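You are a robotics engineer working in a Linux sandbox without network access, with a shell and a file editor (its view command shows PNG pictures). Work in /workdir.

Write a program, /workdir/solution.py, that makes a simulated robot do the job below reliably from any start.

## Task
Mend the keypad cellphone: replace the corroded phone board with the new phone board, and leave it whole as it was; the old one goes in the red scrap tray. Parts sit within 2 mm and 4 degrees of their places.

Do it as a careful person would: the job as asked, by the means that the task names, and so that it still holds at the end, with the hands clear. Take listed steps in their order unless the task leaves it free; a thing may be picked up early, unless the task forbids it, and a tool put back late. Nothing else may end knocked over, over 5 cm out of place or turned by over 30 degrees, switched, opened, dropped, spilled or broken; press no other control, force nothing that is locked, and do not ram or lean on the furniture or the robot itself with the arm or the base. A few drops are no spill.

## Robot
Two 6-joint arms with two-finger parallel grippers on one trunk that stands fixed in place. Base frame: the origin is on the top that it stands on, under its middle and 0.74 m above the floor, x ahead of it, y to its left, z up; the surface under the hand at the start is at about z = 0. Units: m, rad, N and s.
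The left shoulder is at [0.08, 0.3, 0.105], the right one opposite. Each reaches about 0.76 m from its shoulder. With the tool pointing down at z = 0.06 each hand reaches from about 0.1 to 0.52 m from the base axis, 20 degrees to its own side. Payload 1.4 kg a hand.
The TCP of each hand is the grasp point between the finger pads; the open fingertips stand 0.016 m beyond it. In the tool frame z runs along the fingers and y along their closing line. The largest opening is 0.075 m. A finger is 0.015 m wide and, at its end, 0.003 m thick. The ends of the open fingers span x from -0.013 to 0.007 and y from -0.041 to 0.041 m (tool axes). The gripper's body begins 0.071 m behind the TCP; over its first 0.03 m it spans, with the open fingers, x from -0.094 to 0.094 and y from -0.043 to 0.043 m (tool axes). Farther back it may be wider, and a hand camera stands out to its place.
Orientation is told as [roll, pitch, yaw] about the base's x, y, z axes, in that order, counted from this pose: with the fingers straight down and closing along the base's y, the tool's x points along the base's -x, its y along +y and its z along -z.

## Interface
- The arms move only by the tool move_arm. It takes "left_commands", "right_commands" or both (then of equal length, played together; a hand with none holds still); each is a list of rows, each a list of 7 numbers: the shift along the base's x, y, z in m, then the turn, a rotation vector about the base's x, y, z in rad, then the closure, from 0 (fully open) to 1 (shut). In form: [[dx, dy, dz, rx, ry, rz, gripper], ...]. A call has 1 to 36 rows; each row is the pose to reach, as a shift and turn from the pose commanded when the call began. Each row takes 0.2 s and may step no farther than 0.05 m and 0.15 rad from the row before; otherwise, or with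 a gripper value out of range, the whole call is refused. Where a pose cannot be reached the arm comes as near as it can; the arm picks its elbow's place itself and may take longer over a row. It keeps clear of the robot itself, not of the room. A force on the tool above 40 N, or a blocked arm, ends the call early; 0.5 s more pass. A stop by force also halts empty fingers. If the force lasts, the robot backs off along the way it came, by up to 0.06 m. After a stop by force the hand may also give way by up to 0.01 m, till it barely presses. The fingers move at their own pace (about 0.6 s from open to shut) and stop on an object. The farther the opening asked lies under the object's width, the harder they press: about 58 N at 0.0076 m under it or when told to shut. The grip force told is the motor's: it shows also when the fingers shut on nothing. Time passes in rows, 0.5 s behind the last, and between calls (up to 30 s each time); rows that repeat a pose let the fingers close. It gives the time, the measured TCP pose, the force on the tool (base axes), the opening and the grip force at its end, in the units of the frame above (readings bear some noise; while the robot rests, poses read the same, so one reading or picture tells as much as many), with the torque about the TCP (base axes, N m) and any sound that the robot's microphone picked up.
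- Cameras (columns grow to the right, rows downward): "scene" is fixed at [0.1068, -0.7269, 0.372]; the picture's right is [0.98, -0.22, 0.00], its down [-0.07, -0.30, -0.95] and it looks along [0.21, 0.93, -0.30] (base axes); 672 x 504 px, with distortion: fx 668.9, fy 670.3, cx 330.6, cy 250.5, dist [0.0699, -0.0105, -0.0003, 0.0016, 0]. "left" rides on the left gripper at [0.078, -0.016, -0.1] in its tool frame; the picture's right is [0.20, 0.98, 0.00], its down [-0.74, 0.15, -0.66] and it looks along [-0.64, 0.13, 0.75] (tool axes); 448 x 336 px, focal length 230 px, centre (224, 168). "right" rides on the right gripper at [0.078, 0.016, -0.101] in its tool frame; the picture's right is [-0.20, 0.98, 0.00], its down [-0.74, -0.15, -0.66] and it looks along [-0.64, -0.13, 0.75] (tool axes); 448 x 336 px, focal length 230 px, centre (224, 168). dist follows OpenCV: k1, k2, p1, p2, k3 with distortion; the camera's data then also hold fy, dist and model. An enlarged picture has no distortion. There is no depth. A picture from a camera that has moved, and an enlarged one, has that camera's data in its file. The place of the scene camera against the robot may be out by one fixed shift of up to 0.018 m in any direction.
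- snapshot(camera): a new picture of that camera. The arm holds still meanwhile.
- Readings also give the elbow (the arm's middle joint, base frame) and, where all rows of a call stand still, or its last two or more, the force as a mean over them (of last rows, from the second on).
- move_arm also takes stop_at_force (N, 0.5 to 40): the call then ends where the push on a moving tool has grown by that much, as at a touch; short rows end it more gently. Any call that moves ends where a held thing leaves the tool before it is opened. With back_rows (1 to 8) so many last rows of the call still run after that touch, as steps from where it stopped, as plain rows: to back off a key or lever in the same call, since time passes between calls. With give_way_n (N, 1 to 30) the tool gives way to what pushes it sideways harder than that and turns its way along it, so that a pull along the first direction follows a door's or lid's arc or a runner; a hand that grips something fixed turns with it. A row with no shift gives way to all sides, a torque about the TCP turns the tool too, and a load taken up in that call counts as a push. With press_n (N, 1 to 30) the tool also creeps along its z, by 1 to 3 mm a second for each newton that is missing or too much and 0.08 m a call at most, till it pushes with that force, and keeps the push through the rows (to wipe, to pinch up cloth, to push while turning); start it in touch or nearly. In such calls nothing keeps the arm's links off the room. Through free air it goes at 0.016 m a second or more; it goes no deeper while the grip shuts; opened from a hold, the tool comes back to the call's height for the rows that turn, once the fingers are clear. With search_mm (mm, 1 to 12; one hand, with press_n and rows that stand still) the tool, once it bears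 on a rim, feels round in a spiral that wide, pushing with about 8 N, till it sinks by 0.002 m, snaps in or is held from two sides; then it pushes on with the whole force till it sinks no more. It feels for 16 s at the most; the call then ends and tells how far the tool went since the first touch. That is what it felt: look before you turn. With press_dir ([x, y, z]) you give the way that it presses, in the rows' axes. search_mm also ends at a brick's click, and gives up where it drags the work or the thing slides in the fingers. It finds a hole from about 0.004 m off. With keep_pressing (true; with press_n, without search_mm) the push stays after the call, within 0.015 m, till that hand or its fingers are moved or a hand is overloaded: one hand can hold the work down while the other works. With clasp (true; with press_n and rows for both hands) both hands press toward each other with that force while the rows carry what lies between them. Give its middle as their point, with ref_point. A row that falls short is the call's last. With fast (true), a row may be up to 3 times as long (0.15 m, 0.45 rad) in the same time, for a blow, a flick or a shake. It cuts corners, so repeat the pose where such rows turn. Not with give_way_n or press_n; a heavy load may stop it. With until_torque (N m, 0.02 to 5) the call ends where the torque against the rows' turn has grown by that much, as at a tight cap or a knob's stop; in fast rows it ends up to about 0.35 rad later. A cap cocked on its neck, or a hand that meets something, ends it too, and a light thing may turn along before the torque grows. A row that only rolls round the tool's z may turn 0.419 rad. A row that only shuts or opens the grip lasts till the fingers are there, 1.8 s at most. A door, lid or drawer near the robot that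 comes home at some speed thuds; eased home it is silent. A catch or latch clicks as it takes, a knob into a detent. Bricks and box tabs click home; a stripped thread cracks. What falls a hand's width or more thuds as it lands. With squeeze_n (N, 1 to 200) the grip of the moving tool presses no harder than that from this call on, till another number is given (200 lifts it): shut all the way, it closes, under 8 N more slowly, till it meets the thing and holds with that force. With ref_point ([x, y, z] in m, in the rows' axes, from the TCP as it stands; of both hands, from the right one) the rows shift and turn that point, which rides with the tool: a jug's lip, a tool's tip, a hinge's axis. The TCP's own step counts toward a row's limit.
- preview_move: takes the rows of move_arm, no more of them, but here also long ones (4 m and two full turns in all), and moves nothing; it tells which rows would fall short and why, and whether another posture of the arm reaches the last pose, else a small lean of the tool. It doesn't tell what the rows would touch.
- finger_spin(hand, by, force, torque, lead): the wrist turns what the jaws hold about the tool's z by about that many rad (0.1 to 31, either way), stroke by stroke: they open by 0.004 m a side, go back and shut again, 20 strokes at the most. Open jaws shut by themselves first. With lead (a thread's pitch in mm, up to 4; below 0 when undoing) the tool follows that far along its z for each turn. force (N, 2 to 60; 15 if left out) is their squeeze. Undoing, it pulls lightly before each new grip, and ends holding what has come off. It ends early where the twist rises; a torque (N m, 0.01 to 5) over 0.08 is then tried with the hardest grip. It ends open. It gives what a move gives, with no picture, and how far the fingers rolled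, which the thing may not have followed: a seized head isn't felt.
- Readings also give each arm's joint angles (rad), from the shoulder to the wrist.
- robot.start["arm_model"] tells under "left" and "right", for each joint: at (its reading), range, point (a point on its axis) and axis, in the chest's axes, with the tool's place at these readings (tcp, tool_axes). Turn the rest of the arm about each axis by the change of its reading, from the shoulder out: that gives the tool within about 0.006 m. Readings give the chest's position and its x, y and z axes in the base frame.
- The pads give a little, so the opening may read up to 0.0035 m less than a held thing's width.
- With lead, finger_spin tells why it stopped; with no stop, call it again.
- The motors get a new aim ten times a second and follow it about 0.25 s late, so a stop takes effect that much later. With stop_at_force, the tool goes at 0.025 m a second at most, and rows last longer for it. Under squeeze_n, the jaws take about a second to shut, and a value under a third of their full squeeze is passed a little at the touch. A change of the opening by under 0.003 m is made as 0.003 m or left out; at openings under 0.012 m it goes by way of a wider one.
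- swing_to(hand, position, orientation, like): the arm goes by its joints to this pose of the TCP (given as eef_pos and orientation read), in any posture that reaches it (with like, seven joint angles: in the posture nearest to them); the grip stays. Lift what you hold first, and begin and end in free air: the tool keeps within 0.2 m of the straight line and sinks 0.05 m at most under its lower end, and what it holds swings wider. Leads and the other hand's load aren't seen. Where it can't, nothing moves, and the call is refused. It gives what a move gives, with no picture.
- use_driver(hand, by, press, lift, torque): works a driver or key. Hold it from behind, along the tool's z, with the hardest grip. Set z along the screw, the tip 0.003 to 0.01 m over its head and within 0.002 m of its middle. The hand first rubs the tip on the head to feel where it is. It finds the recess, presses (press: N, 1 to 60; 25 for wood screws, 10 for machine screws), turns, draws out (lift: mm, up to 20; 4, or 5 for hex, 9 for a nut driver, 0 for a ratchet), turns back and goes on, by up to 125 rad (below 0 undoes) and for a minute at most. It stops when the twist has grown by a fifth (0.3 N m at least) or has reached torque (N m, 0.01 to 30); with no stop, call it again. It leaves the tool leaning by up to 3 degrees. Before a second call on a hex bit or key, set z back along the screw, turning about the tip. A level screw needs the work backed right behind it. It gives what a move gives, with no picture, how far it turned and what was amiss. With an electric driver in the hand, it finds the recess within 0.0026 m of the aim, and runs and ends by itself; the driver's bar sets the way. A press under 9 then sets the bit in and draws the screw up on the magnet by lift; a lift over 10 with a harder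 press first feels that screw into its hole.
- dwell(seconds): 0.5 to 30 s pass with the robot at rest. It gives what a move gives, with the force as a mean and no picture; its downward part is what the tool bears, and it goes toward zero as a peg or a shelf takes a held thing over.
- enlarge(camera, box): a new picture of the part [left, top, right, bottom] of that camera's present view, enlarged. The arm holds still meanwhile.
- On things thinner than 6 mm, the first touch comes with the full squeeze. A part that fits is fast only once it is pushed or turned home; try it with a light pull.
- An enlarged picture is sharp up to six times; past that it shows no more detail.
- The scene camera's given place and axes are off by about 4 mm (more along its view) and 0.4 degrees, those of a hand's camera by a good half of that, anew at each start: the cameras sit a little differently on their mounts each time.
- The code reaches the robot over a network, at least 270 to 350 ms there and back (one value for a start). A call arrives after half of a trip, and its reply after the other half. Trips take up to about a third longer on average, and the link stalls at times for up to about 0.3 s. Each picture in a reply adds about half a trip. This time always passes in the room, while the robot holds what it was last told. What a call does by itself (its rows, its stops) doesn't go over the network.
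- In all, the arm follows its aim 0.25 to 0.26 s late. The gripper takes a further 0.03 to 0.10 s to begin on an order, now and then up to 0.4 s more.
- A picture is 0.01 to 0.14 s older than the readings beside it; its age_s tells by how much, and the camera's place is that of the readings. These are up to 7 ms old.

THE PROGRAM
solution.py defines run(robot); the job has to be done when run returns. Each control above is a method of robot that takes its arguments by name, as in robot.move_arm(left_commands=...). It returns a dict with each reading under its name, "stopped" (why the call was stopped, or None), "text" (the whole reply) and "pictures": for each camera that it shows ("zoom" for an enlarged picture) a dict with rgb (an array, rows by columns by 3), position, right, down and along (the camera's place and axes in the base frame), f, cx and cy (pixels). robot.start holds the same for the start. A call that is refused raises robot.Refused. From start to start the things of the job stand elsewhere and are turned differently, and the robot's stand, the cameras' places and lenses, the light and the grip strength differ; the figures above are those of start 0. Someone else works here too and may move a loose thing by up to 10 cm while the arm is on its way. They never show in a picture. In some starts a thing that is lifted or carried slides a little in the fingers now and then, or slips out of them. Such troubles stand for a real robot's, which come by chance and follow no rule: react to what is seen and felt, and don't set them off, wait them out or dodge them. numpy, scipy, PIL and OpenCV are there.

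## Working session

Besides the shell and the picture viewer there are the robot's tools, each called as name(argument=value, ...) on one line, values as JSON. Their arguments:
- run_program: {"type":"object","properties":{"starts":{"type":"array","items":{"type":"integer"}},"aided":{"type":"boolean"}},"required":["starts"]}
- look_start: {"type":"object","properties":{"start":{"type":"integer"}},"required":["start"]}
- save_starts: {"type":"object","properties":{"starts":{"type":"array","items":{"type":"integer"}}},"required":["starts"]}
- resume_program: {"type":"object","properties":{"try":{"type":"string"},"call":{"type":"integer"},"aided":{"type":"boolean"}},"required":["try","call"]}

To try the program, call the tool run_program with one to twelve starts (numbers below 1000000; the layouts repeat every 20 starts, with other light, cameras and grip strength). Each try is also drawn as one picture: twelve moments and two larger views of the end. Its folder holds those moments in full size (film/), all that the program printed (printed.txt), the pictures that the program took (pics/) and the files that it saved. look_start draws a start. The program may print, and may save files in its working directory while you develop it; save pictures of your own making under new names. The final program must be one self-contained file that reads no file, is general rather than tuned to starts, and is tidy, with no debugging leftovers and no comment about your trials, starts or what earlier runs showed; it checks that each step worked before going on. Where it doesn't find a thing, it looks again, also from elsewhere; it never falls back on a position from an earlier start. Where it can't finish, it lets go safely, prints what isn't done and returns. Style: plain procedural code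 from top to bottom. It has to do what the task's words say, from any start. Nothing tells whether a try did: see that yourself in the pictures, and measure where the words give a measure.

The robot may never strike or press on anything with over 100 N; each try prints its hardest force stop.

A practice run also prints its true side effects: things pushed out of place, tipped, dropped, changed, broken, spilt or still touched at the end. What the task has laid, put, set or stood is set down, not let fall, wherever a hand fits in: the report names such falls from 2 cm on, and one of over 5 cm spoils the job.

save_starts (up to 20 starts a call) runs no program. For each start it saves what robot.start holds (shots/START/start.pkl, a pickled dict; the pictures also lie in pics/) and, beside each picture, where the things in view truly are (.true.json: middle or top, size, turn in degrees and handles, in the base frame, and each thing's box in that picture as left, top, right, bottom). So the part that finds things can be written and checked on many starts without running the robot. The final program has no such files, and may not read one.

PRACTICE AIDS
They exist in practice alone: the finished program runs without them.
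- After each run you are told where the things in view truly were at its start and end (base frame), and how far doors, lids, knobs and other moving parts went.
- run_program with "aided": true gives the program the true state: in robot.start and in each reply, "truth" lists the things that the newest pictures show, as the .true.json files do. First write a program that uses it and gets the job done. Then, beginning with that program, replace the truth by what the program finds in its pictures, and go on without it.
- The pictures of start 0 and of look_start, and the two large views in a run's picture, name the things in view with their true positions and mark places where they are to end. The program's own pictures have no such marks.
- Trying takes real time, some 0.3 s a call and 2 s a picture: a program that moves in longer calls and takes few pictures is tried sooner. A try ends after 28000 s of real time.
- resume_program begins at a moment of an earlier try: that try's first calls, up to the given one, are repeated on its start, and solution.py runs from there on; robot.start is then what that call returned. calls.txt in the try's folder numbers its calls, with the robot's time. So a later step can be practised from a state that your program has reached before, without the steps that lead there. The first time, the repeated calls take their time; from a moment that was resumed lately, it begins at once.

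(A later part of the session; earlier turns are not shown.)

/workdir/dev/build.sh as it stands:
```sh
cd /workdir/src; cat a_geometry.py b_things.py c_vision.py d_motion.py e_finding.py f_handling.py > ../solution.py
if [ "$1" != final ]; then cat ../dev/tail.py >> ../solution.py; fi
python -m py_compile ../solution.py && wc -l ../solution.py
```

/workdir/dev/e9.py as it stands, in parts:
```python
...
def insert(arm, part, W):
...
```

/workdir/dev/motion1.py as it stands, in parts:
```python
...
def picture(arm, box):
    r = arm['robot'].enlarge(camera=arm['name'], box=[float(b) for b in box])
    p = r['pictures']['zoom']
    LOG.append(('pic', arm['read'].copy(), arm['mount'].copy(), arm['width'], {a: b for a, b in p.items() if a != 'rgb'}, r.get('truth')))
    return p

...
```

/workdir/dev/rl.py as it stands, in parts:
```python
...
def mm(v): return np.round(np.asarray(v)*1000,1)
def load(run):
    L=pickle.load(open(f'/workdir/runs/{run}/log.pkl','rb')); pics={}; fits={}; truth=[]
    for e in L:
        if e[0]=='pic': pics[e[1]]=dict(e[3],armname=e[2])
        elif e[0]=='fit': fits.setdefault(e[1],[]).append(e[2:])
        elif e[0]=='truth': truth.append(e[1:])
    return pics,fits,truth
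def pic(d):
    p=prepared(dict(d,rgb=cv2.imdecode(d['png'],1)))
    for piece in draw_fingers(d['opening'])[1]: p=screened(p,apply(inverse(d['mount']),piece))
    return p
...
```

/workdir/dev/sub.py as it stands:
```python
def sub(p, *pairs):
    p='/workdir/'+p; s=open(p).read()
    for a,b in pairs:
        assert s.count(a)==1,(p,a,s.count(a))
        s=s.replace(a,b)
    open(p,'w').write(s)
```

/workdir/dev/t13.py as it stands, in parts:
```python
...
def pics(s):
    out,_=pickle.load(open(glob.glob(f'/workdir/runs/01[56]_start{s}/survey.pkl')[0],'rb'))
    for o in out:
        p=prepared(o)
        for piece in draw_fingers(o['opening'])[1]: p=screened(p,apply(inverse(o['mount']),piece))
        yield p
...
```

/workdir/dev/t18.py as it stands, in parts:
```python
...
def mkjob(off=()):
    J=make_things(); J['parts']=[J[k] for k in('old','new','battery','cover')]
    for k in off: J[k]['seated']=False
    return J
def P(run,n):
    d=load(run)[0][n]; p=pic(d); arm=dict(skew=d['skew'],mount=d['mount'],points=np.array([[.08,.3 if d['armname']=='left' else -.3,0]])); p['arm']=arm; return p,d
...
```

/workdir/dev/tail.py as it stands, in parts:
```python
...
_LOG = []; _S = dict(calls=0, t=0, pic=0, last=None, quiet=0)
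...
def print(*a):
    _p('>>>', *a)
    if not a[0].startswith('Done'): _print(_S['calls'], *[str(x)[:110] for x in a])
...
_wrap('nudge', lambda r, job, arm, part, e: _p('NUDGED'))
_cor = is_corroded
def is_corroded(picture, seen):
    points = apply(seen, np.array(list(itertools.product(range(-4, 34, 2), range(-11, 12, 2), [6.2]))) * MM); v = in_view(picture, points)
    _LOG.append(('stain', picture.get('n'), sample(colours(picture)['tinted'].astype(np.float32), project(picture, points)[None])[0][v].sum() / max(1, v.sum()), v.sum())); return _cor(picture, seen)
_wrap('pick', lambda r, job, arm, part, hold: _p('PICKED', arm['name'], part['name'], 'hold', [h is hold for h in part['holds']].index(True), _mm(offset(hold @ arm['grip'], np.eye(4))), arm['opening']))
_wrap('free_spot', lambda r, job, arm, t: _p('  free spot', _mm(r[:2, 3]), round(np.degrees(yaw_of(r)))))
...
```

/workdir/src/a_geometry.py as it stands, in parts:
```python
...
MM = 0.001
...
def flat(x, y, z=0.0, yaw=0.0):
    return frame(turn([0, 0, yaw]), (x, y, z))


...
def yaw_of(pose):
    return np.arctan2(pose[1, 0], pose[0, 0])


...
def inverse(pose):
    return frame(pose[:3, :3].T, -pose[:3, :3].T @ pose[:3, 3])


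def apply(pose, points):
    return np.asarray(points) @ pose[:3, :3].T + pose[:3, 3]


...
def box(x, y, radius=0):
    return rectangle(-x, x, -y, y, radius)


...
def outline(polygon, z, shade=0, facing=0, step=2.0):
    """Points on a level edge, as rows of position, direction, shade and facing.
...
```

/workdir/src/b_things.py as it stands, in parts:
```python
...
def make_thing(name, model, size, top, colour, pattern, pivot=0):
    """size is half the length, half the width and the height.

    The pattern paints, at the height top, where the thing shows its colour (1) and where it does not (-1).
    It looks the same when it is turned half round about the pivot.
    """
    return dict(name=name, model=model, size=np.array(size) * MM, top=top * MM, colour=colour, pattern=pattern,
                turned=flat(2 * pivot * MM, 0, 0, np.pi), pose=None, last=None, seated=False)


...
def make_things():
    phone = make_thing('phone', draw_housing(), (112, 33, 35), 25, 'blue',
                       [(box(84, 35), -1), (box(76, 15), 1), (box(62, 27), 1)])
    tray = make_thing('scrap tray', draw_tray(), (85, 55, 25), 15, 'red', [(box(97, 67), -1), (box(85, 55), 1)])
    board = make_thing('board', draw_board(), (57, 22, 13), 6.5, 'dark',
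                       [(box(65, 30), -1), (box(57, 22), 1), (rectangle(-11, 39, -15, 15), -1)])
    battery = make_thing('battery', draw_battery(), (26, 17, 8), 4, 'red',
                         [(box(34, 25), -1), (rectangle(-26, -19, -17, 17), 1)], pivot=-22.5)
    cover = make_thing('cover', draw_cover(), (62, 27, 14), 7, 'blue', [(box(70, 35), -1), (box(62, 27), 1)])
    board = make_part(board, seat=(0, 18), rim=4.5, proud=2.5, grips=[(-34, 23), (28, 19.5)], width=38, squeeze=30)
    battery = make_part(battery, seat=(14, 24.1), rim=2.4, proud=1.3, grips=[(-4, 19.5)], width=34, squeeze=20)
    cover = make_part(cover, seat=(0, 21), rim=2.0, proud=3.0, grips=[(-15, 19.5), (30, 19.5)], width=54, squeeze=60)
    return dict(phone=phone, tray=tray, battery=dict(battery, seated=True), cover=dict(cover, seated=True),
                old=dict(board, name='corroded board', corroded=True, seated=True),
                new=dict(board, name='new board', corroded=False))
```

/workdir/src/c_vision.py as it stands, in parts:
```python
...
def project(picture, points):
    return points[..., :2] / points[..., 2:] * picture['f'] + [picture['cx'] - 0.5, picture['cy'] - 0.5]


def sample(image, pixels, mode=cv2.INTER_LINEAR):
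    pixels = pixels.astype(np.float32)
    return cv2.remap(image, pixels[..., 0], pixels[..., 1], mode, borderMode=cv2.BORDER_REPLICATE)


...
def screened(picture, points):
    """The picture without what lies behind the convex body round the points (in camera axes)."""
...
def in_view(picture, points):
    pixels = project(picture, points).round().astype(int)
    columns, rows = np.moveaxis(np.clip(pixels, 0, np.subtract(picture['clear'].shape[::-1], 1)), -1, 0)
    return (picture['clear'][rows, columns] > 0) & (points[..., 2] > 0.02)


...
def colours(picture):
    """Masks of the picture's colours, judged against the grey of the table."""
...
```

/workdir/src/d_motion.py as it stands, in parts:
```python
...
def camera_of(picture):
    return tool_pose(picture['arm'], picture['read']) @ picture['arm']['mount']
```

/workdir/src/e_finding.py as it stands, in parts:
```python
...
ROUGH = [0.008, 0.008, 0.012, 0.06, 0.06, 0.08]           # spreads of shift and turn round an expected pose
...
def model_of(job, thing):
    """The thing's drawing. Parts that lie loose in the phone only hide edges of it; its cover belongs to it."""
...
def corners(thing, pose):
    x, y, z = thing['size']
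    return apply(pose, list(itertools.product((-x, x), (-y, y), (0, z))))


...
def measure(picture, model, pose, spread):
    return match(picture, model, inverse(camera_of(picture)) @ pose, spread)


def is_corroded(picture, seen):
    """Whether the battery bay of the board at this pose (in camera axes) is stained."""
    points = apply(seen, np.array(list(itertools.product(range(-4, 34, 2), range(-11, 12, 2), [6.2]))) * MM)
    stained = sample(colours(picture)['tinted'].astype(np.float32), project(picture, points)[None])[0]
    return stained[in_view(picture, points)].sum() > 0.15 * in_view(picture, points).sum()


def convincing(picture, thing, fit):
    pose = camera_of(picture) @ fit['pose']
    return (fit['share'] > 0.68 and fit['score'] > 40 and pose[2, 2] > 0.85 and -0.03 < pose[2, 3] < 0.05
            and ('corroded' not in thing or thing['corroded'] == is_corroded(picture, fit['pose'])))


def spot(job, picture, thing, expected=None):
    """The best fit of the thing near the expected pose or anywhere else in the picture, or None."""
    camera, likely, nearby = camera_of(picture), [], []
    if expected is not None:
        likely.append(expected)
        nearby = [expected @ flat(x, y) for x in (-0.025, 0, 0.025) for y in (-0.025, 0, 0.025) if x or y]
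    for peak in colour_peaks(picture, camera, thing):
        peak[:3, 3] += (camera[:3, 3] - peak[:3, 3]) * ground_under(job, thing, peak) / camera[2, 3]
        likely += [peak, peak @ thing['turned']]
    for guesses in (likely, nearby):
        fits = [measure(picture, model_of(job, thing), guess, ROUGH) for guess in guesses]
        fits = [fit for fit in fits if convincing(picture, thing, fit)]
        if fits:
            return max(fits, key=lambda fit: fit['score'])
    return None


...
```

```bash
cd /workdir && cat dev/show.py; for s in 22 27 30 31 33 36; do echo "== $s"; grep -E "SEATING|NUDGED|>>>|PICKED|heard|cpu" runs/026_start$s/dev.txt | cut -c1-190; done
```

```text
"""dev log merged with the truth: show.py run [from to] [-q]"""
import sys,pickle,re
run=sys.argv[1]; a=[x for x in sys.argv[2:] if x!='-q']; lo,hi=(int(a[0]),int(a[1])) if a else (0,10**6); quiet='-q' in sys.argv
L=pickle.load(open(f'/workdir/runs/{run}/log.pkl','rb')); out=[]
for e in L:
    if e[0]=='truth' and e[2]['name']!='leaflet':
        x=e[2]; out.append((e[1],0,f"[{e[1]}]      TRUE {x['name']} {[round(1000*v) for v in x['centre']]} {x['yaw']} tilt {x['tilt']}"))
for l in open(f'/workdir/runs/{run}/dev.txt'):
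    out.append((int(re.match(r'\[(\d+)',l)[1]),1,l.rstrip()[:190]))
for n,_,l in sorted(out,key=lambda o:o[:2]):
    if lo<=n<=hi and not(quiet and not re.search('>>>|SEATING|NUDGED|heard|let go|cpu',l)): print(l)
== 22
[27 63s] >>> Done: find the things
[41 96s] !! None ['heard: pop']
[44 99s] PICKED left cover hold 0 [ 0.3  0.  -0.1  0.  -6.4  0. ] 0.0533
[52 116s] >>> Done: take the cover off
[72 151s] PICKED left battery hold 0 [-0.3  0.  -0.1  0.  13.4  0. ] 0.033
[80 167s] >>> Done: take the battery out
[97 197s] PICKED left corroded board hold 0 [-0.1  0.  -1.2  0.  10.9  0. ] 0.0369
[117 240s] >>> Setback: the corroded board is not where it was.
[138 276s] PICKED right corroded board hold 1 [-0.  -0.  -0.6  0.  -0.2  0. ] 0.0372
[149 295s] >>> Done: put the corroded board in the scrap tray
[170 338s] PICKED left new board hold 0 [-0.7  0.  -0.4  0.  -9.3  0. ] 0.0372
[207 393s] SEATING new board [  0.    0.3   0.4 -13.4  -0.5   3.2]
[207 393s] >>> Done: put the new board in
[231 433s] PICKED left battery hold 0 [-0.1  0.  -0.4  0.   8.4  0. ] 0.0333
[268 491s] SEATING battery [ 0.8 -0.3 -0.7 -1.4 -0.8  1.9]
[268 491s] >>> Done: put the battery in
[293 531s] PICKED left cover hold 0 [ 0.4  0.  -0.1  0.  -6.   0. ] 0.0533
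[326 580s] SEATING cover [ 0.1  0.1  1.2 -7.7  0.7 -0.2]
[326 580s] >>> Done: put the cover on
[339 601s] !! None ['heard: snap']
[340 603s] >>> Done: press the cover home
[345 616s] cpu 63 real 512
== 27
[27 67s] >>> Done: find the things
[41 99s] !! None ['heard: pop']
[43 102s] PICKED left cover hold 0 [-0.2  0.  -0.4  0.  -5.8  0. ] 0.0533
[52 119s] >>> Done: take the cover off
[69 149s] PICKED left battery hold 0 [-0.2  0.   0.6  0.  -6.4  0. ] 0.0329
[78 165s] >>> Done: take the battery out
[94 193s] PICKED left corroded board hold 0 [-0.2  0.   0.2  0.   0.9  0. ] 0.0374
[96 197s] >>> Setback: the scrap tray stands elsewhere.
[132 268s] PICKED right corroded board hold 1 [-0.4 -0.  -0.9  0.  13.9  0. ] 0.037
[143 286s] >>> Done: put the corroded board in the scrap tray
[164 328s] PICKED left new board hold 2 [  0.4   0.   -0.1   0.  -13.3   0. ] 0.0385
[187 371s] PICKED left new board hold 0 [ 0.6  0.  -0.   0.  -7.4  0. ] 0.037
[212 411s] SEATING new board [  0.6   0.2   0.1 -16.9  -0.3  -0.4]
[212 411s] >>> Done: put the new board in
[229 440s] >>> Setback: the left arm was stopped (stopped in row 6 (left hand): the held thing left the tool; the commanded pose is now the measured one).
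[250 472s] PICKED left battery hold 0 [ 0.4  0.   0.   0.  -0.4  0. ] 0.0333
[277 511s] SEATING battery [ 0.   0.1 -0.2  2.6  4.  -0.1]
[277 511s] >>> Done: put the battery in
[295 542s] PICKED left cover hold 0 [  0.2   0.   -0.2   0.  -14.5   0. ] 0.0533
[325 586s] SEATING cover [-0.   0.2  1.2 -4.9 -0.1 -1. ]
[325 586s] >>> Done: put the cover on
[335 603s] !! None ['heard: snap']
[336 605s] >>> Done: press the cover home
[341 616s] cpu 69 real 524
== 30
[27 67s] >>> Done: find the things
[48 111s] !! None ['heard: pop']
[51 115s] PICKED left cover hold 0 [-0.3  0.   0.1  0.   9.4  0. ] 0.0532
[60 133s] >>> Done: take the cover off
[78 164s] PICKED left battery hold 0 [ 0.1  0.  -0.3  0.   4.3  0. ] 0.0331
[86 181s] >>> Done: take the battery out
[101 208s] PICKED left corroded board hold 0 [-0.7  0.  -1.1  0.   2.8  0. ] 0.0372
[133 276s] PICKED right corroded board hold 1 [-0.2  0.  -0.8  0.  -1.1  0. ] 0.0372
[144 295s] >>> Done: put the corroded board in the scrap tray
[168 345s] PICKED left new board hold 1 [-0.3 -0.   0.9  0.   1.6  0. ] 0.0372
[196 398s] PICKED left new board hold 1 [ 0.1  0.  -0.   0.  -2.6  0. ] 0.0372
[220 446s] PICKED left new board hold 0 [0.1 0.  0.1 0.  4.1 0. ] 0.0372
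[257 502s] SEATING new board [  0.5   0.4   2.5   7.7 -31.8   1.5]
[263 513s] NUDGED
[265 515s] SEATING new board [-1.2 -0.4  0.6 -8.8  0.2  1.2]
[265 515s] >>> Done: put the new board in
[288 555s] PICKED left battery hold 0 [-0.2  0.  -0.5  0.   7.5  0. ] 0.0333
[350 649s] SEATING battery [-0.1 -0.4 -0.6 -1.6 -0.3  0.3]
[350 649s] >>> Done: put the battery in
[366 677s] PICKED left cover hold 0 [ 0.2  0.  -0.6  0.  -2.   0. ] 0.0532
[397 724s] SEATING cover [-0.3  0.2  1.1 -7.1  0.1 -0.9]
[397 724s] >>> Done: put the cover on
[404 739s] !! None ['heard: snap']
[405 741s] >>> Done: press the cover home
[411 755s] cpu 75 real 622
== 31
[27 65s] >>> Done: find the things
[43 100s] !! None ['heard: pop']
[45 103s] PICKED left cover hold 0 [ 0.6  0.  -0.6  0.  -4.8  0. ] 0.0532
[54 120s] >>> Done: take the cover off
[70 147s] PICKED left battery hold 0 [-0.3  0.  -0.5  0.  16.4  0. ] 0.0331
[79 164s] >>> Done: take the battery out
[94 189s] PICKED left corroded board hold 0 [-0.4  0.  -0.   0.  -0.4  0. ] 0.0371
[122 244s] PICKED right corroded board hold 1 [ 0.   0.   0.1  0.  -0.   0. ] 0.0371
[133 262s] >>> Done: put the corroded board in the scrap tray
[149 297s] PICKED left new board hold 0 [  1.1   0.    1.3   0.  -17.4   0. ] 0.0371
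[181 344s] SEATING new board [  0.1  -0.3   0.7 -12.5  -0.1   0.8]
[181 344s] >>> Done: put the new board in
[198 373s] PICKED left battery hold 0 [-0.4  0.  -0.1  0.   5.5  0. ] 0.0333
[228 414s] SEATING battery [ 0.1 -0.2 -0.6 -2.4 -2.6  5.3]
[228 414s] >>> Done: put the battery in
[252 452s] PICKED left cover hold 0 [  0.2   0.   -0.8   0.  -17.1   0. ] 0.0532
[276 486s] SEATING cover [ -0.2   0.1   1.2 -13.8   1.6   0.2]
[276 486s] >>> Done: put the cover on
[287 504s] !! None ['heard: snap']
[288 506s] >>> Done: press the cover home
[293 518s] cpu 60 real 445
== 33
[27 70s] >>> Done: find the things
[43 105s] !! None ['heard: pop']
[44 107s] PICKED left cover hold 0 [-0.1  0.  -0.2  0.   2.4  0. ] 0.053
[53 124s] >>> Done: take the cover off
[69 152s] PICKED left battery hold 0 [0.3 0.  0.3 0.  2.4 0. ] 0.0331
[79 171s] >>> Done: take the battery out
[96 202s] PICKED left corroded board hold 0 [ 0.1  0.  -0.8  0.  12.2  0. ] 0.0371
[111 229s] >>> Setback: the corroded board does not lie in the tray.
[132 266s] PICKED left corroded board hold 0 [  0.3   0.    0.4   0.  -17.1   0. ] 0.0372
[145 288s] >>> Done: put the corroded board in the scrap tray
[166 332s] PICKED left new board hold 0 [-0.2  0.  -0.3  0.  11.6  0. ] 0.0372
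[168 339s] >>> Setback: the left arm was stopped (stopped in row 16 (left hand): the held thing left the tool; the commanded pose is now the measured one).
[175 347s] >>> Setback: the new board is not where it was.
[195 386s] PICKED left new board hold 0 [-0.5  0.   0.2  0.   2.9  0. ] 0.0372
[197 392s] >>> Setback: the left arm was stopped (stopped in row 16 (left hand): the held thing left the tool; the commanded pose is now the measured one).
[216 420s] PICKED left new board hold 0 [ 0.7  0.  -0.7  0.  -1.4  0. ] 0.0371
[238 451s] SEATING new board [ -0.1   0.    0.7 -12.    1.6  -1.6]
[238 451s] >>> Done: put the new board in
[256 482s] PICKED left battery hold 0 [ 0.5  0.  -0.3  0.  11.9  0. ] 0.0334
[258 489s] >>> Setback: the left arm was stopped (stopped in row 16 (left hand): the held thing left the tool; the commanded pose is now the measured one).
[265 496s] >>> Setback: the battery lies elsewhere.
[284 526s] PICKED left battery hold 0 [-0.6  0.  -0.8  0.  10.1  0. ] 0.0331
[308 559s] SEATING battery [-0.  -0.2 -0.3 -2.6 -0.5  1.6]
[308 559s] >>> Done: put the battery in
[324 585s] PICKED left cover hold 0 [ 0.2  0.  -0.7  0.  -2.   0. ] 0.053
[350 624s] SEATING cover [ -0.1  -0.1   1.2 -14.   -1.1  -4.1]
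[350 624s] >>> Done: put the cover on
[362 643s] !! None ['heard: snap']
[363 645s] >>> Done: press the cover home
[368 656s] cpu 82 real 553
== 36
[27 67s] >>> Done: find the things
[45 105s] !! None ['heard: pop']
[46 107s] PICKED left cover hold 0 [-0.2  0.  -0.2  0.   7.9  0. ] 0.0532
[57 126s] >>> Done: take the cover off
[73 154s] PICKED left battery hold 0 [ 0.1  0.  -0.   0.   0.6  0. ] 0.0331
[82 171s] >>> Done: take the battery out
[96 195s] PICKED left corroded board hold 0 [ 0.2  0.  -0.2  0.   1.3  0. ] 0.0372
[110 220s] >>> Done: put the corroded board in the scrap tray
[129 255s] PICKED left new board hold 0 [-0.3  0.  -0.2  0.   5.1  0. ] 0.0372
[152 288s] SEATING new board [ -0.1   0.4   0.6 -13.1   2.1   0.7]
[152 288s] >>> Done: put the new board in
[171 319s] PICKED left battery hold 0 [-0.   0.  -0.   0.  11.7  0. ] 0.0334
[193 349s] SEATING battery [ 0.7  0.2 -0.7  2.9 -1.1  2.2]
[193 349s] >>> Done: put the battery in
[212 380s] PICKED left cover hold 0 [-0.7  0.   0.2  0.  -0.3  0. ] 0.0532
[233 410s] SEATING cover [ 0.1  0.1  1.  -7.5  2.3  0.6]
[233 410s] >>> Done: put the cover on
[245 430s] !! None ['heard: snap']
[246 432s] >>> Done: press the cover home
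[251 443s] cpu 56 real 397
```

View /workdir/runs/026_start33/film.png

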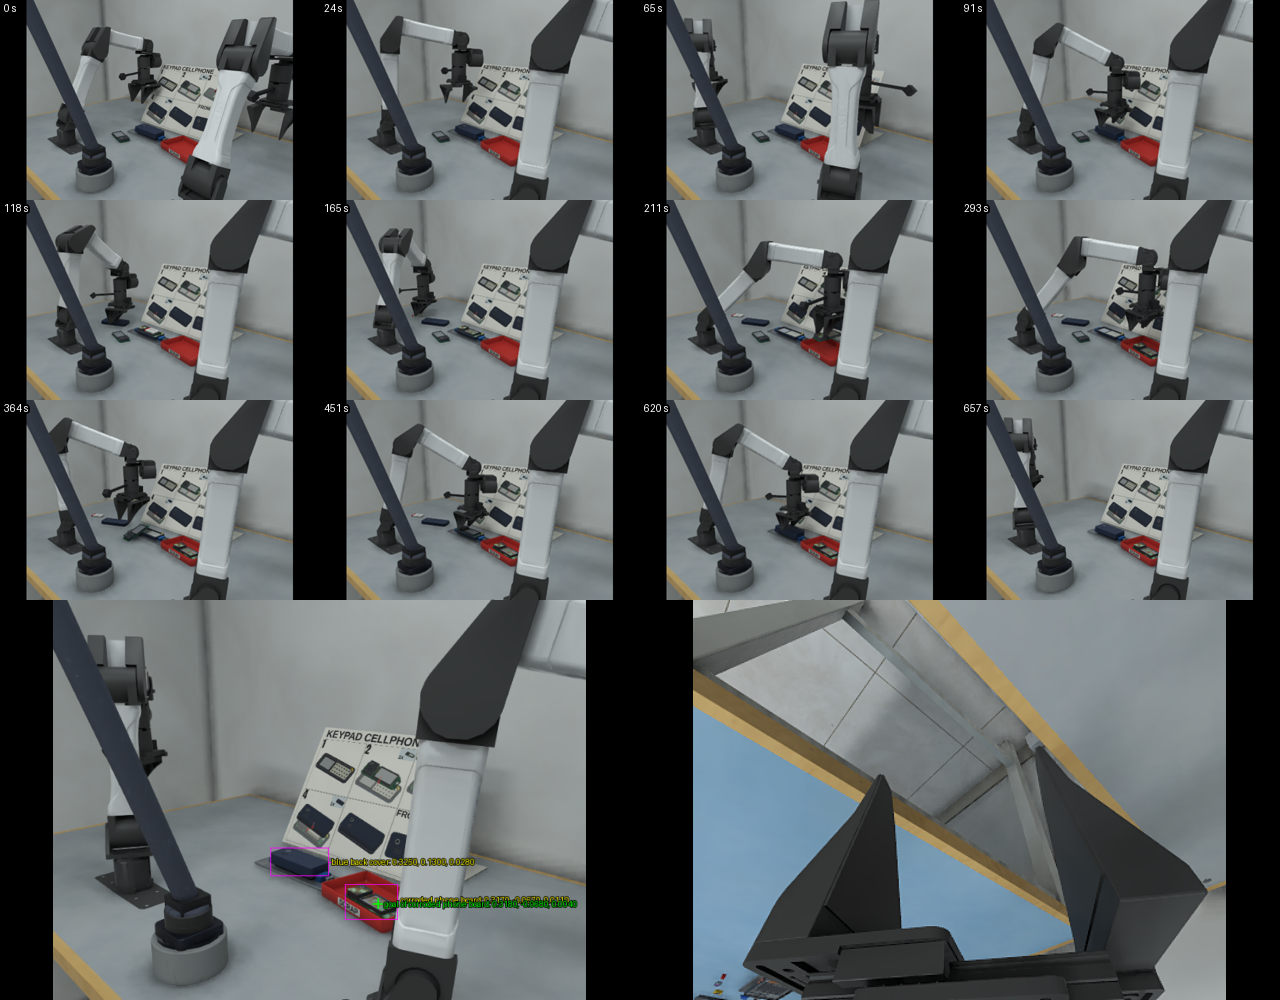

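```bash
cd /workdir && python dev/show.py 026_start22 97 125; echo; python dev/show.py 026_start33 96 146
```

```text
[97 197s] PICKED left corroded board hold 0 [-0.1  0.  -1.2  0.  10.9  0. ] 0.0369
[97 197s]   free spot [ 260. -120.] -90
[99]      TRUE corroded phone board [254, -129, 61] -93.0 tilt 2
[99 200s]     fit852 share 0.97 n 297 score 168 d [-1.6 -0.1  0.4  2.1  3.8 -1.5]
[99 200s]   in hand [-1.6 -0.1 -0.9  1.4 13.7 -1.5] w 0.0369
[101 205s]       settle 2.6 1.4 [-1.3  0.4 -0.1] [-2.4  0.2  4.6]
[102 207s]   let go corroded board [ 258.8 -119.5    3.4] F [ 3.4 -8.1  8. ]
[106]      TRUE corroded phone board [251, -127, 7] -94.0 tilt 0
[106 213s]     spot corroded board share 0.92 score 236 at [ 254.5 -119.3    4. ] -91 tilt 0.005
[106 213s]   look left corroded board [ 254.5 -118.9    0. ] -91.0 skew [ 68.9 -18.   -5. ]
[111 227s]   preview every row is in reach
[114 234s]     spot corroded board share 0.95 score 242 at [ 251.  -109.3    2.7] -93 tilt 0.069
[114 234s]   look right corroded board [ 246.5 -113.3    0. ] -93.5 skew [ 4.6 69.1 -3.2]
[116 240s]       settle 2.8 0.8 [-0.3 -0.7  0.3] [ 2.6 -6.2 -2. ]
[117]      TRUE corroded phone board [201, -139, 7] -92.0 tilt 0
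[117 240s]     fit852 share 0.13 n 44 score -74 d [ 0.  -5.9  0.4  1.4  1.6 19.1]
[117 240s] >>> Setback: the corroded board is not where it was.
[122 248s]     spot corroded board share 0.90 score 186 at [ 198.8 -126.     3.9] -92 tilt 0.019
[123 248s]   preview every row is in reach
[125 254s]     spot corroded board share 0.96 score 240 at [ 195.4 -121.5    0.5] -93 tilt 0.014
[125 254s]   look right corroded board [ 194.4 -122.3    0. ] -92.5 skew [ 7.3 83.1 -3.8]

[96 202s] PICKED left corroded board hold 0 [ 0.1  0.  -0.8  0.  12.2  0. ] 0.0371
[98]      TRUE corroded phone board [324, -48, 60] -106.0 tilt 1
[98 205s]     fit852 share 0.93 n 260 score 142 d [-1.4  0.1  0.2  2.3 -0.8 -0.1]
[98 205s]   in hand [-1.2  0.1 -0.7  0.7 11.4 -0. ] w 0.0371
[98 205s]     spot scrap tray share 0.71 score 69 at [341.9 -65.1 -16.3] 174 tilt 0.031
[101]      TRUE corroded phone board [342, -54, 56] -10.0 tilt 1
[101 212s]     fit852 share 0.90 n 270 score 153 d [-1.8 -0.1  0.6  4.1  0.9  1.5]
[101 212s]   in hand [-1.5 -0.  -0.4  2.4 11.8  1.1] w 0.0371
[105 220s]       settle 4.5 3.3 3.2 3.1 [-1.2  0.1  2.9] [-3.5  6.   2.7]
[106 223s]   let go corroded board [341.  -64.9  11.2] F [ 2.6 -4.   9. ]
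[110]      TRUE corroded phone board [335, -52, 23] -11.0 tilt 13
[110]      TRUE red scrap tray [318, -68, 13] -101.0 tilt 0
[110 229s]     spot corroded board share 0.81 score 176 at [334.1 -62.   16.4] -6 tilt 0.128
[110 229s]   look left corroded board [334.1 -62.   16.4] -6.3 skew [-36.5  55.5  -3.4]
[111 229s]     spot scrap tray share 0.88 score 140 at [318.9 -79.5  -2.1] -97 tilt 0.032
[111 229s]   look left scrap tray [321.7 -79.1   0. ] -96.9 skew [-6.6 42.9 -2.3]
[111 229s] >>> Setback: the corroded board does not lie in the tray.
[114 236s]   preview every row is in reach
[116 238s]     spot corroded board share 0.85 score 201 at [337.6 -59.7  20.4] -7 tilt 0.238
[116 238s]   look left corroded board [337.6 -59.7  20.4] -6.6 skew [-6.6 42.9 -2.3]
[120 248s]       settle 3.4 2.5 1.4 0.5 [-0.1  0.4 -0.3] [  3.2 -11.5   1.5]
[121 248s]     fit852 share 0.91 n 376 score 199 d [ -0.   -4.    2.1 -12.   -9.2  10.5]
[121 248s]   look left corroded board [336.7 -63.6  22.4] -5.9 skew [-6.6 42.9 -2.3]
[124 254s]       settle 4.1 2.8 1.4 [-0.7  0.1 -1.2] [-7.8 -7.6  1.8]
[125 254s]     fit852 share 0.90 n 391 score 202 d [-1.4 -1.3  0.2  0.3 -2.  -3. ]
[125 254s]   look left corroded board [335.1 -64.7  22.2] -6.1 skew [-6.6 42.9 -2.3]
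[127 258s]       settle 1.4 1.1 0.6 [0.1 0.6 0.2] [ -1.2 -16.9  -3.3]
[132 266s] PICKED left corroded board hold 0 [  0.3   0.    0.4   0.  -17.1   0. ] 0.0372
[135]      TRUE corroded phone board [326, -71, 63] -101.0 tilt 1
[135 271s]     fit852 share 0.93 n 261 score 148 d [ 0.4 -0.  -0.4 -0.3  3.4 -1.8]
[135 271s]   in hand [  0.7  -0.1   0.2  -0.1 -13.9  -1.4] w 0.0372
[135 271s]     spot scrap tray share 0.94 score 148 at [316.4 -79.9   0.5] -97 tilt 0.033
[137]      TRUE corroded phone board [317, -67, 52] -101.0 tilt 3
[137 275s]     fit852 share 0.92 n 275 score 145 d [-0.1 -0.2  0.3  0.2  4.8 -2.9]
[137 275s]   in hand [  0.4  -0.2   0.5   0.3 -13.8  -2.6] w 0.0372
[139 280s]       settle 3.6 1.5 [ 0.3  0.5 -1.4] [-5.1 -2.1  1. ]
[140 282s]   let go corroded board [315.2 -77.8   7.5] F [ 3.4 -5.   8.2]
[144]      TRUE corroded phone board [317, -67, 11] -101.0 tilt 0
[144 288s]     spot corroded board share 0.84 score 186 at [319.9 -75.7   7.3] -97 tilt 0.017
[144 288s]   look left corroded board [318.5 -76.1   4. ] -96.8 skew [-22.3  49.9  -5.8]
[145 288s]     spot scrap tray share 0.99 score 163 at [319.3 -79.7  -2.8] -96 tilt 0.019
[145 288s]   look left scrap tray [318.2 -80.9   0. ] -96.1 skew [-40.9  46.7  -3.9]
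[145 288s] >>> Done: put the corroded board in the scrap tray
[146 288s]   preview every row is in reach
```

```bash
cd /workdir && python dev/show.py 026_start33 160 200; python dev/show.py 026_start33 255 270; python dev/show.py 026_start27 226 236
```

```text
[161 324s]       settle 2.8 2.9 1.4 3.1 0.2 [-0.2 -0.1 -0.1] [-12.3  -2.4   1.5]
[166 332s] PICKED left new board hold 0 [-0.2  0.  -0.3  0.  11.6  0. ] 0.0372
[167 338s] !! stopped in row 16 (left hand): the held thing left the tool; the commanded pose is now the measured one []
[168 339s] >>> Setback: the left arm was stopped (stopped in row 16 (left hand): the held thing left the tool; the commanded pose is now the measured one).
[168 339s]   let go new board [ -27.6   -1.9   35.6   -7.7    6.4 1125.2] F [-0.9  0.4 -1.8]
[173 345s]   preview every row is in reach
[175]      TRUE new phone board [286, 167, 24] -1.0 tilt 18
[175 347s]     no spot new board
[175 347s] >>> Setback: the new board is not where it was.
[180 358s]     spot new board share 0.70 score 117 at [285.9 165.   12.8] 7 tilt 0.139
[181 358s]   preview every row is in reach
[183 364s]     spot new board share 0.82 score 157 at [288.2 164.1  15.2] 3 tilt 0.299
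[183 364s]   look left new board [288.2 164.1  15.2] 2.6 skew [-36.5  55.5  -3.4]
[185 370s]       settle 4.4 1.7 [ 0.2  0.8 -1.5] [-14.7 -13.6  -1.5]
[186 370s]     fit852 share 0.87 n 349 score 174 d [  1.6  -4.3   4.4 -37.5 -13.6  18.5]
[186 370s]   look left new board [288.7 159.6  19.7] 3.7 skew [-36.5  55.5  -3.4]
[188 375s]       settle 4.4 0.7 [-0.5 -0.2 -0.5] [-3.3 -7.8  3.8]
[189 375s]     fit852 share 0.91 n 393 score 208 d [0.2 0.7 0.1 3.5 4.6 4.7]
[189 375s]   look left new board [288.8 160.3  19.8] 4.0 skew [-36.5  55.5  -3.4]
[190 378s]       settle 1.2 0.2 [-0.2  0.1  0. ] [-7.2  3.2  0.3]
[195 386s] PICKED left new board hold 0 [-0.5  0.   0.2  0.   2.9  0. ] 0.0372
[196 391s] !! stopped in row 16 (left hand): the held thing left the tool; the commanded pose is now the measured one []
[197 392s] >>> Setback: the left arm was stopped (stopped in row 16 (left hand): the held thing left the tool; the commanded pose is now the measured one).
[197 392s]   let go new board [ 0.8 -0.3 35.4 -3.   0.9  1.4] F [-2.5  1.2 -1.9]
[256 482s] PICKED left battery hold 0 [ 0.5  0.  -0.3  0.  11.9  0. ] 0.0334
[257 488s] !! stopped in row 16 (left hand): the held thing left the tool; the commanded pose is now the measured one []
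[258 489s] >>> Setback: the left arm was stopped (stopped in row 16 (left hand): the held thing left the tool; the commanded pose is now the measured one).
[258 489s]   let go battery [  2.6  -2.3  29.2 -10.8 -11.4  -3. ] F [-1.1  2.4 -1.7]
[263 494s]   preview every row is in reach
[265]      TRUE white battery [325, 162, 35] -89.0 tilt 0
[265 496s]     spot battery share 1.00 score 116 at [320.5 157.   32.5] -84 tilt 0.011
[265 496s]   look left battery [320.5 157.   32.5] -84.4 skew [-36.5  55.5  -3.4]
[265 496s] >>> Setback: the battery lies elsewhere.
[268 500s]   preview every row is in reach
[270 503s]     spot battery share 1.00 score 115 at [324.7 159.8  33. ] -84 tilt 0.004
[270 503s]   look left battery [324.7 159.8  33. ] -84.3 skew [-36.5  55.5  -3.4]
[228 439s] !! stopped in row 6 (left hand): the held thing left the tool; the commanded pose is now the measured one []
[229 440s] >>> Setback: the left arm was stopped (stopped in row 6 (left hand): the held thing left the tool; the commanded pose is now the measured one).
[229 440s]   let go battery [227.8  98.4  55.4] F [-0.8  1.2 -2.5]
[234 446s]   preview every row is in reach
[236]      TRUE white battery [234, 104, 4] -88.0 tilt 0
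[236 448s]     spot battery share 1.00 score 121 at [229.9  99.5  -1.1] -88 tilt 0.007
[236 448s]   look left battery [230.2 100.    0. ] -88.5 skew [71.8 19.5  0.7]
```

```bash
cd /workdir && grep -h -o "stopped in row [0-9]* ([a-z]* hand): the held thing" runs/01[0-9]_*/dev.txt runs/026*/dev.txt | sort | uniq -c; grep -c "held thing" runs/01[0-9]_*/dev.txt | grep -v ":0"; sed -n 165,170p runs/026_start33/calls.txt | cut -c1-400
```

```text
      4 stopped in row 1 (left hand): the held thing
      6 stopped in row 16 (left hand): the held thing
      6 stopped in row 6 (left hand): the held thing
      2 stopped in row 7 (left hand): the held thing
runs/018_start10/dev.txt:4
runs/019_start21/dev.txt:6
165 330.2 s move_arm
166 332.5 s move_arm
167 337.8 s move_arm
168 338.9 s swing_to
169 340.7 s move_arm
170 342.6 s move_arm
```

View /workdir/runs/026_start33/fit_098.jpg

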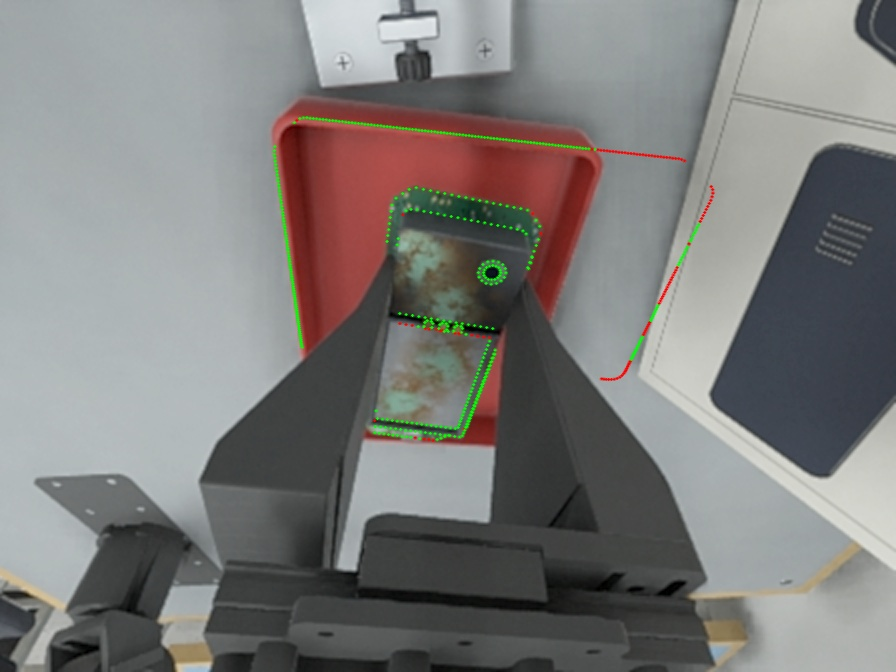

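```bash
cd /workdir && cat dev/t18.py dev/t19.py; grep -n "tray" runs/026_start33/dev.txt | head
```

```text
exec(open('/workdir/dev/rl.py').read())
def mkjob(off=()):
    J=make_things(); J['parts']=[J[k] for k in('old','new','battery','cover')]
    for k in off: J[k]['seated']=False
    return J
def P(run,n):
    d=load(run)[0][n]; p=pic(d); arm=dict(skew=d['skew'],mount=d['mount'],points=np.array([[.08,.3 if d['armname']=='left' else -.3,0]])); p['arm']=arm; return p,d
if __name__=='__main__':
  J=mkjob(('cover','battery'))
  for n in (154,156,159,163,166,171,176):
    p,d=P('018_start10',n); print(n,[(mm(q[:2,3]),round(np.degrees(yaw_of(q)))) for q in colour_peaks(p,camera_of(p),J['phone'])]); f=spot(J,p,J['phone']); print(f and (f['share'],f['score']))
  p,d=P('018_start12',127); p=screened(p,corners(J['old'],inverse(d['mount'])@d['grip']))
  for q in colour_peaks(p,camera_of(p),J['tray'])+[flat(.258,-.155,0,np.radians(-71))]:
    f=measure(p,J['tray']['model'],q,ROUGH); print(mm(q[:2,3]),round(np.degrees(yaw_of(q))),f['share'],f['count'],f['score'],mm((camera_of(p)@f['pose'])[:3,3]))
exec(open('/workdir/dev/t18.py').read().split("if __name__")[0])
ims=[]
for run,n,T in (('019_start36',107,flat(.334,-.107,0,np.radians(-121))),('019_start36',142,flat(.334,-.107,0,np.radians(-121))),('019_start33',95,flat(.317,-.068,0,np.radians(-101))),('019_start33',129,flat(.317,-.068,0,np.radians(-101)))):
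    J=mkjob(('cover','battery')); p,d=P(run,n); p=screened(p,corners(J['old'],inverse(d['mount'])@d['grip'])); best=None
    for q in colour_peaks(p,camera_of(p),J['tray'])+[T]:
        f=measure(p,J['tray']['model'],q,ROUGH); print(run,n,mm(q[:2,3]),round(np.degrees(yaw_of(q))),round(f['share'],2),f['count'],round(f['score']),mm((camera_of(p)@f['pose'])[:3,3]))
        if best is None or f['score']>best['score']: best=f
    ims.append(draw(p,J['tray']['model'],best['pose'],k=1.3))
cv2.imwrite('/tmp/m.png',np.vstack([np.hstack(ims[:2]),np.hstack(ims[2:])]))
1:[6 13s]     spot scrap tray share 0.98 score 133 at [335.9 -85.2   7.4] 84 tilt 0.061
4:[8 18s]     spot scrap tray share 0.85 score 98 at [338.9 -59.1  10.6] 84 tilt 0.169
7:[10 24s]     spot scrap tray share 0.91 score 122 at [381.  -25.9  16.6] 174 tilt 0.047
13:[21 54s]     spot scrap tray share 0.88 score 103 at [312.  -45.6  -8.3] -101 tilt 0.018
14:[23 59s]     spot scrap tray share 0.99 score 247 at [317.4 -54.3   1.8] 79 tilt 0.03
15:[25 65s]     spot scrap tray share 1.00 score 271 at [321.7 -56.2  -0.5] -101 tilt 0.034
16:[27 70s]     spot scrap tray share 0.98 score 169 at [324.3 -61.3  -2.6] 79 tilt 0.04
68:[98 205s]     spot scrap tray share 0.71 score 69 at [341.9 -65.1 -16.3] 174 tilt 0.031
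75:[111 229s]     spot scrap tray share 0.88 score 140 at [318.9 -79.5  -2.1] -97 tilt 0.032
76:[111 229s]   look left scrap tray [321.7 -79.1   0. ] -96.9 skew [-6.6 42.9 -2.3]
```

```bash
cd /workdir && cat > /tmp/s.py <<'E'
import glob,pickle,numpy as np
v=[]
for f in sorted(glob.glob('/workdir/runs/019*/log.pkl')+glob.glob('/workdir/runs/026*/log.pkl')):
    s=[(e[2],e[3],e[1]) for e in pickle.load(open(f,'rb')) if e[0]=='stain']
    a=np.array([x[0] for x in s])
    lo=a[a<.15]; hi=a[a>=.15]
    print(f[14:26],len(a),'clean max %.2f'%lo.max() if len(lo) else '', 'corroded min %.2f med %.2f'%(hi.min(),np.median(hi)) if len(hi) else '', 'min count',min(x[1] for x in s), [(round(x[0],2),x[1],x[2]) for x in s if .05<x[0]<.3][:8])
E
python /tmp/s.py; cat dev/rl.py
```

```text
019_start21/ 22 clean max 0.00 corroded min 0.85 med 0.87 min count 98 []
019_start22/ 3 clean max 0.00  min count 109 []
019_start23/ 11 clean max 0.00 corroded min 0.87 med 0.87 min count 228 []
019_start25/ 22 clean max 0.00 corroded min 0.86 med 0.89 min count 227 []
019_start26/ 20 clean max 0.00 corroded min 0.72 med 0.85 min count 208 []
019_start27/ 47 clean max 0.00 corroded min 0.87 med 0.87 min count 9 []
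019_start29/ 15 clean max 0.00 corroded min 0.88 med 0.88 min count 91 []
019_start30/ 6 clean max 0.00 corroded min 0.20 med 0.20 min count 64 [(np.float64(0.2), np.int64(198), 6)]
019_start31/ 51 clean max 0.00 corroded min 0.84 med 0.87 min count 0 []
019_start33/ 31 clean max 0.00 corroded min 0.20 med 0.88 min count 114 [(np.float64(0.2), np.int64(228), 8)]
019_start34/ 19 clean max 0.00 corroded min 0.85 med 0.87 min count 74 []
019_start36/ 62 clean max 0.00 corroded min 0.86 med 0.88 min count 228 []
026_start22/ 27 clean max 0.00 corroded min 0.79 med 0.86 min count 114 []
026_start27/ 30 clean max 0.00 corroded min 0.85 med 0.87 min count 226 []
026_start30/ 40 clean max 0.00 corroded min 0.21 med 0.86 min count 60 [(np.float64(0.21), np.int64(195), 6)]
026_start31/ 23 clean max 0.00 corroded min 0.85 med 0.86 min count 204 []
026_start33/ 34 clean max 0.00 corroded min 0.21 med 0.87 min count 112 [(np.float64(0.21), np.int64(228), 8)]
026_start36/ 12 clean max 0.00 corroded min 0.81 med 0.81 min count 116 []
"""load a run's log with the current sources"""
import pickle, sys
src=''.join(open(f'/workdir/src/{n}.py').read() for n in ('a_geometry','b_things','c_vision','d_motion','e_finding','f_handling'))
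exec(src)
np.set_printoptions(precision=1, suppress=True, linewidth=220)
def mm(v): return np.round(np.asarray(v)*1000,1)
def load(run):
    L=pickle.load(open(f'/workdir/runs/{run}/log.pkl','rb')); pics={}; fits={}; truth=[]
    for e in L:
        if e[0]=='pic': pics[e[1]]=dict(e[3],armname=e[2])
        elif e[0]=='fit': fits.setdefault(e[1],[]).append(e[2:])
        elif e[0]=='truth': truth.append(e[1:])
    return pics,fits,truth
def pic(d):
    p=prepared(dict(d,rgb=cv2.imdecode(d['png'],1)))
    for piece in draw_fingers(d['opening'])[1]: p=screened(p,apply(inverse(d['mount']),piece))
    return p
def draw(p,m,T,im=None,k=2):
    if im is None:
        im = cv2.resize(p['rgb'][:, :, ::-1], None, fx=k, fy=k, interpolation=cv2.INTER_CUBIC); im = np.clip(255 * (im / 255.) ** (1 / 1.4), 0, 255).astype(np.uint8)
    e = visible_edges(p, m, T)
    if len(e) > 1:
        u, n = edge_pixels(p, e, T); pos, st = edge_candidates(p, u, n, e[:, 6], 2); good = ((np.abs(pos) < 1) & (st > .05)).any(1)
        for q, g in zip((u + .5) * k - .5, good): cv2.circle(im, tuple((q * 16).astype(int)), 14, (0, 255, 0) if g else (0, 0, 255), -1, cv2.LINE_AA, 4)
    return im
```

```bash
cd /workdir && cat > /tmp/p2.py <<'E'
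import sys; sys.path.insert(0,'/workdir/dev')
from sub import sub
sub('src/b_things.py',
('''    It looks the same when it is turned half round about the pivot.
''','''    It looks the same when it is turned half round about the pivot.
    A mark, if it has one, is a patch of points, a colour, and the least and greatest share of them that show it.
'''),
("pose=None, last=None, seated=False)","mark=None, pose=None, last=None, seated=False)"),
('''    return dict(phone=phone, tray=tray, battery=dict(battery, seated=True), cover=dict(cover, seated=True),
                old=dict(board, name='corroded board', corroded=True, seated=True),
                new=dict(board, name='new board', corroded=False))
''','''    bay = np.array(list(itertools.product(range(-4, 34, 2), range(-11, 12, 2), [6.2]))) * MM
    inner_wall = outline(box(77, 47), 21)[:, :3]
    return dict(phone=phone, tray=dict(tray, mark=(inner_wall, 'red', 0.8, 1)),
                battery=dict(battery, seated=True), cover=dict(cover, seated=True),
                old=dict(board, name='corroded board', mark=(bay, 'tinted', 0.35, 1), seated=True),
                new=dict(board, name='new board', mark=(bay, 'tinted', 0, 0.12)))
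'''))
sub('src/e_finding.py',
('''def is_corroded(picture, seen):
    """Whether the battery bay of the board at this pose (in camera axes) is stained."""
    points = apply(seen, np.array(list(itertools.product(range(-4, 34, 2), range(-11, 12, 2), [6.2]))) * MM)
    stained = sample(colours(picture)['tinted'].astype(np.float32), project(picture, points)[None])[0]
    return stained[in_view(picture, points)].sum() > 0.15 * in_view(picture, points).sum()
''','''def shows_mark(picture, seen, points, colour, least, most):
    """Whether a thing at the pose seen (in camera axes) has the right share of the colour at the points."""
    points = apply(seen, points)
    shown = in_view(picture, points)
    found = sample(colours(picture)[colour].astype(np.float32), project(picture, points)[None])[0]
    return shown.any() and least <= found[shown].mean() <= most
'''),
("and ('corroded' not in thing or thing['corroded'] == is_corroded(picture, fit['pose'])))","and (not thing['mark'] or shows_mark(picture, fit['pose'], *thing['mark'])))"),
('''    for guesses in (likely, nearby):
        fits = [measure(picture, model_of(job, thing), guess, ROUGH) for guess in guesses]
        fits = [fit for fit in fits if convincing(picture, thing, fit)]
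        if fits:
            return max(fits, key=lambda fit: fit['score'])
    return None
''','''    fits = []
    for guesses in (likely, nearby):
        if not any(fit['share'] > 0.8 for fit in fits):
            tried = [measure(picture, model_of(job, thing), guess, ROUGH) for guess in guesses]
            fits += [fit for fit in tried if convincing(picture, thing, fit)]
    return max(fits, key=lambda fit: fit['score'], default=None)
'''))
sub('dev/tail.py',
('''_cor = is_corroded
def is_corroded(picture, seen):
    points = apply(seen, np.array(list(itertools.product(range(-4, 34, 2), range(-11, 12, 2), [6.2]))) * MM); v = in_view(picture, points)
    _LOG.append(('stain', picture.get('n'), sample(colours(picture)['tinted'].astype(np.float32), project(picture, points)[None])[0][v].sum() / max(1, v.sum()), v.sum())); return _cor(picture, seen)
''','''_cor = shows_mark
def shows_mark(picture, seen, pts, colour, least, most):
    points = apply(seen, pts); v = in_view(picture, points)
    _LOG.append(('stain', picture.get('n'), sample(colours(picture)[colour].astype(np.float32), project(picture, points)[None])[0][v].sum() / max(1, v.sum()), v.sum(), colour, least)); return _cor(picture, seen, pts, colour, least, most)
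'''))
E
python /tmp/p2.py && cat > dev/t20.py <<'E'
exec(open('/workdir/dev/t18.py').read().split("if __name__")[0])
import glob,re,time
J=mkjob(('cover','battery'))
# mark shares on all earlier tray fits
for f in sorted(glob.glob('/workdir/runs/019*')+glob.glob('/workdir/runs/026*')):
    run=f.split('/')[-1]; pics,fits,truth=load(run); out=[]
    for n,fs in fits.items():
        for ne,T,sp,r in fs:
            if ne==len(J['tray']['model']['edges']):
                d=pics[n]; p=pic(d)
                if d['part']: p=screened(p,corners(J['old'],inverse(d['mount'])@d['grip']))
                pts=apply(r['pose'],J['tray']['mark'][0]); v=in_view(p,pts)
                out.append('%d:%.2f/%.2f'%(n,r['share'],sample(colours(p)['red'].astype(np.float32),project(p,pts)[None])[0][v].mean()))
    print(run,' '.join(out))
p,d=P('026_start33',98); p=screened(p,corners(J['old'],inverse(d['mount'])@d['grip'])); t=time.time()
f=spot(J,p,J['tray'],flat(.3217,-.0562,0,np.radians(-101))); W=camera_of(p)@f['pose']; print(f['share'],f['score'],mm(W[:3,3]),np.degrees(yaw_of(W)),time.time()-t)
E
python dev/t20.py
```

```text
019_start21 8:0.97/1.00 10:0.90/1.00 12:0.97/1.00 21:0.99/1.00 23:0.99/1.00 25:0.83/0.96 116:0.99/1.00 126:0.98/1.00
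019_start22 25:0.96/1.00 27:0.98/1.00
019_start23 6:0.96/1.00 21:1.00/1.00 23:1.00/1.00 25:0.99/1.00 27:1.00/1.00 107:0.83/1.00 118:0.99/1.00
019_start25 6:1.00/1.00 23:0.99/1.00 25:0.99/1.00 27:1.00/1.00 131:0.90/1.00 141:0.99/1.00
019_start26 6:1.00/1.00 23:1.00/1.00 25:0.92/1.00 27:0.98/1.00 151:0.99/1.00 160:1.00/1.00
019_start27 6:0.99/1.00 23:0.99/1.00 25:1.00/1.00 27:0.99/1.00 98:0.97/1.00 110:0.99/1.00
019_start29 6:1.00/1.00 8:1.00/1.00 21:1.00/1.00 23:0.99/1.00 25:0.95/1.00 27:1.00/1.00 96:0.98/1.00 107:0.99/1.00
019_start30 25:0.92/1.00 27:0.96/1.00
019_start31 6:0.94/1.00 23:0.99/1.00 25:0.99/1.00 27:0.99/1.00 141:1.00/1.00 151:1.00/1.00
019_start33 6:0.98/1.00 8:0.82/1.00 10:0.90/1.00 21:0.94/1.00 23:0.99/1.00 25:1.00/1.00 27:0.97/1.00 109:1.00/1.00 143:1.00/1.00 164:0.94/1.00 174:0.98/1.00
019_start34 8:0.96/1.00 23:0.98/1.00 25:1.00/1.00 27:0.90/1.00 129:1.00/1.00 141:0.87/1.00
019_start36 6:0.94/1.00 23:1.00/1.00 25:0.99/1.00 27:1.00/1.00 122:1.00/1.00 158:1.00/1.00 198:1.00/1.00 236:1.00/1.00 274:1.00/1.00 315:1.00/1.00 355:1.00/1.00
026_start22 25:0.92/1.00 27:0.98/1.00 140:0.99/1.00 149:1.00/1.00
026_start27 6:0.98/1.00 23:0.99/1.00 25:1.00/1.00 27:0.97/1.00 96:0.99/1.00 134:0.92/1.00 143:1.00/1.00
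026_start30 25:0.94/1.00 27:0.96/1.00 135:0.99/1.00 144:0.93/1.00
026_start31 6:0.94/1.00 23:0.99/1.00 25:0.98/1.00 27:0.99/1.00 124:1.00/1.00 133:0.99/1.00
026_start33 6:0.98/1.00 8:0.85/1.00 10:0.91/1.00 21:0.88/1.00 23:0.99/1.00 25:1.00/1.00 27:0.98/1.00 98:0.71/0.59 111:0.88/0.79 135:0.94/1.00 145:0.99/1.00
026_start36 6:1.00/1.00 23:1.00/1.00 25:0.98/1.00 27:1.00/1.00 98:0.98/1.00 110:0.99/1.00
0.9716981132075472 115.36950477915276 [315.7 -80.1   0.2] -96.19504815209115 2.738846778869629
```

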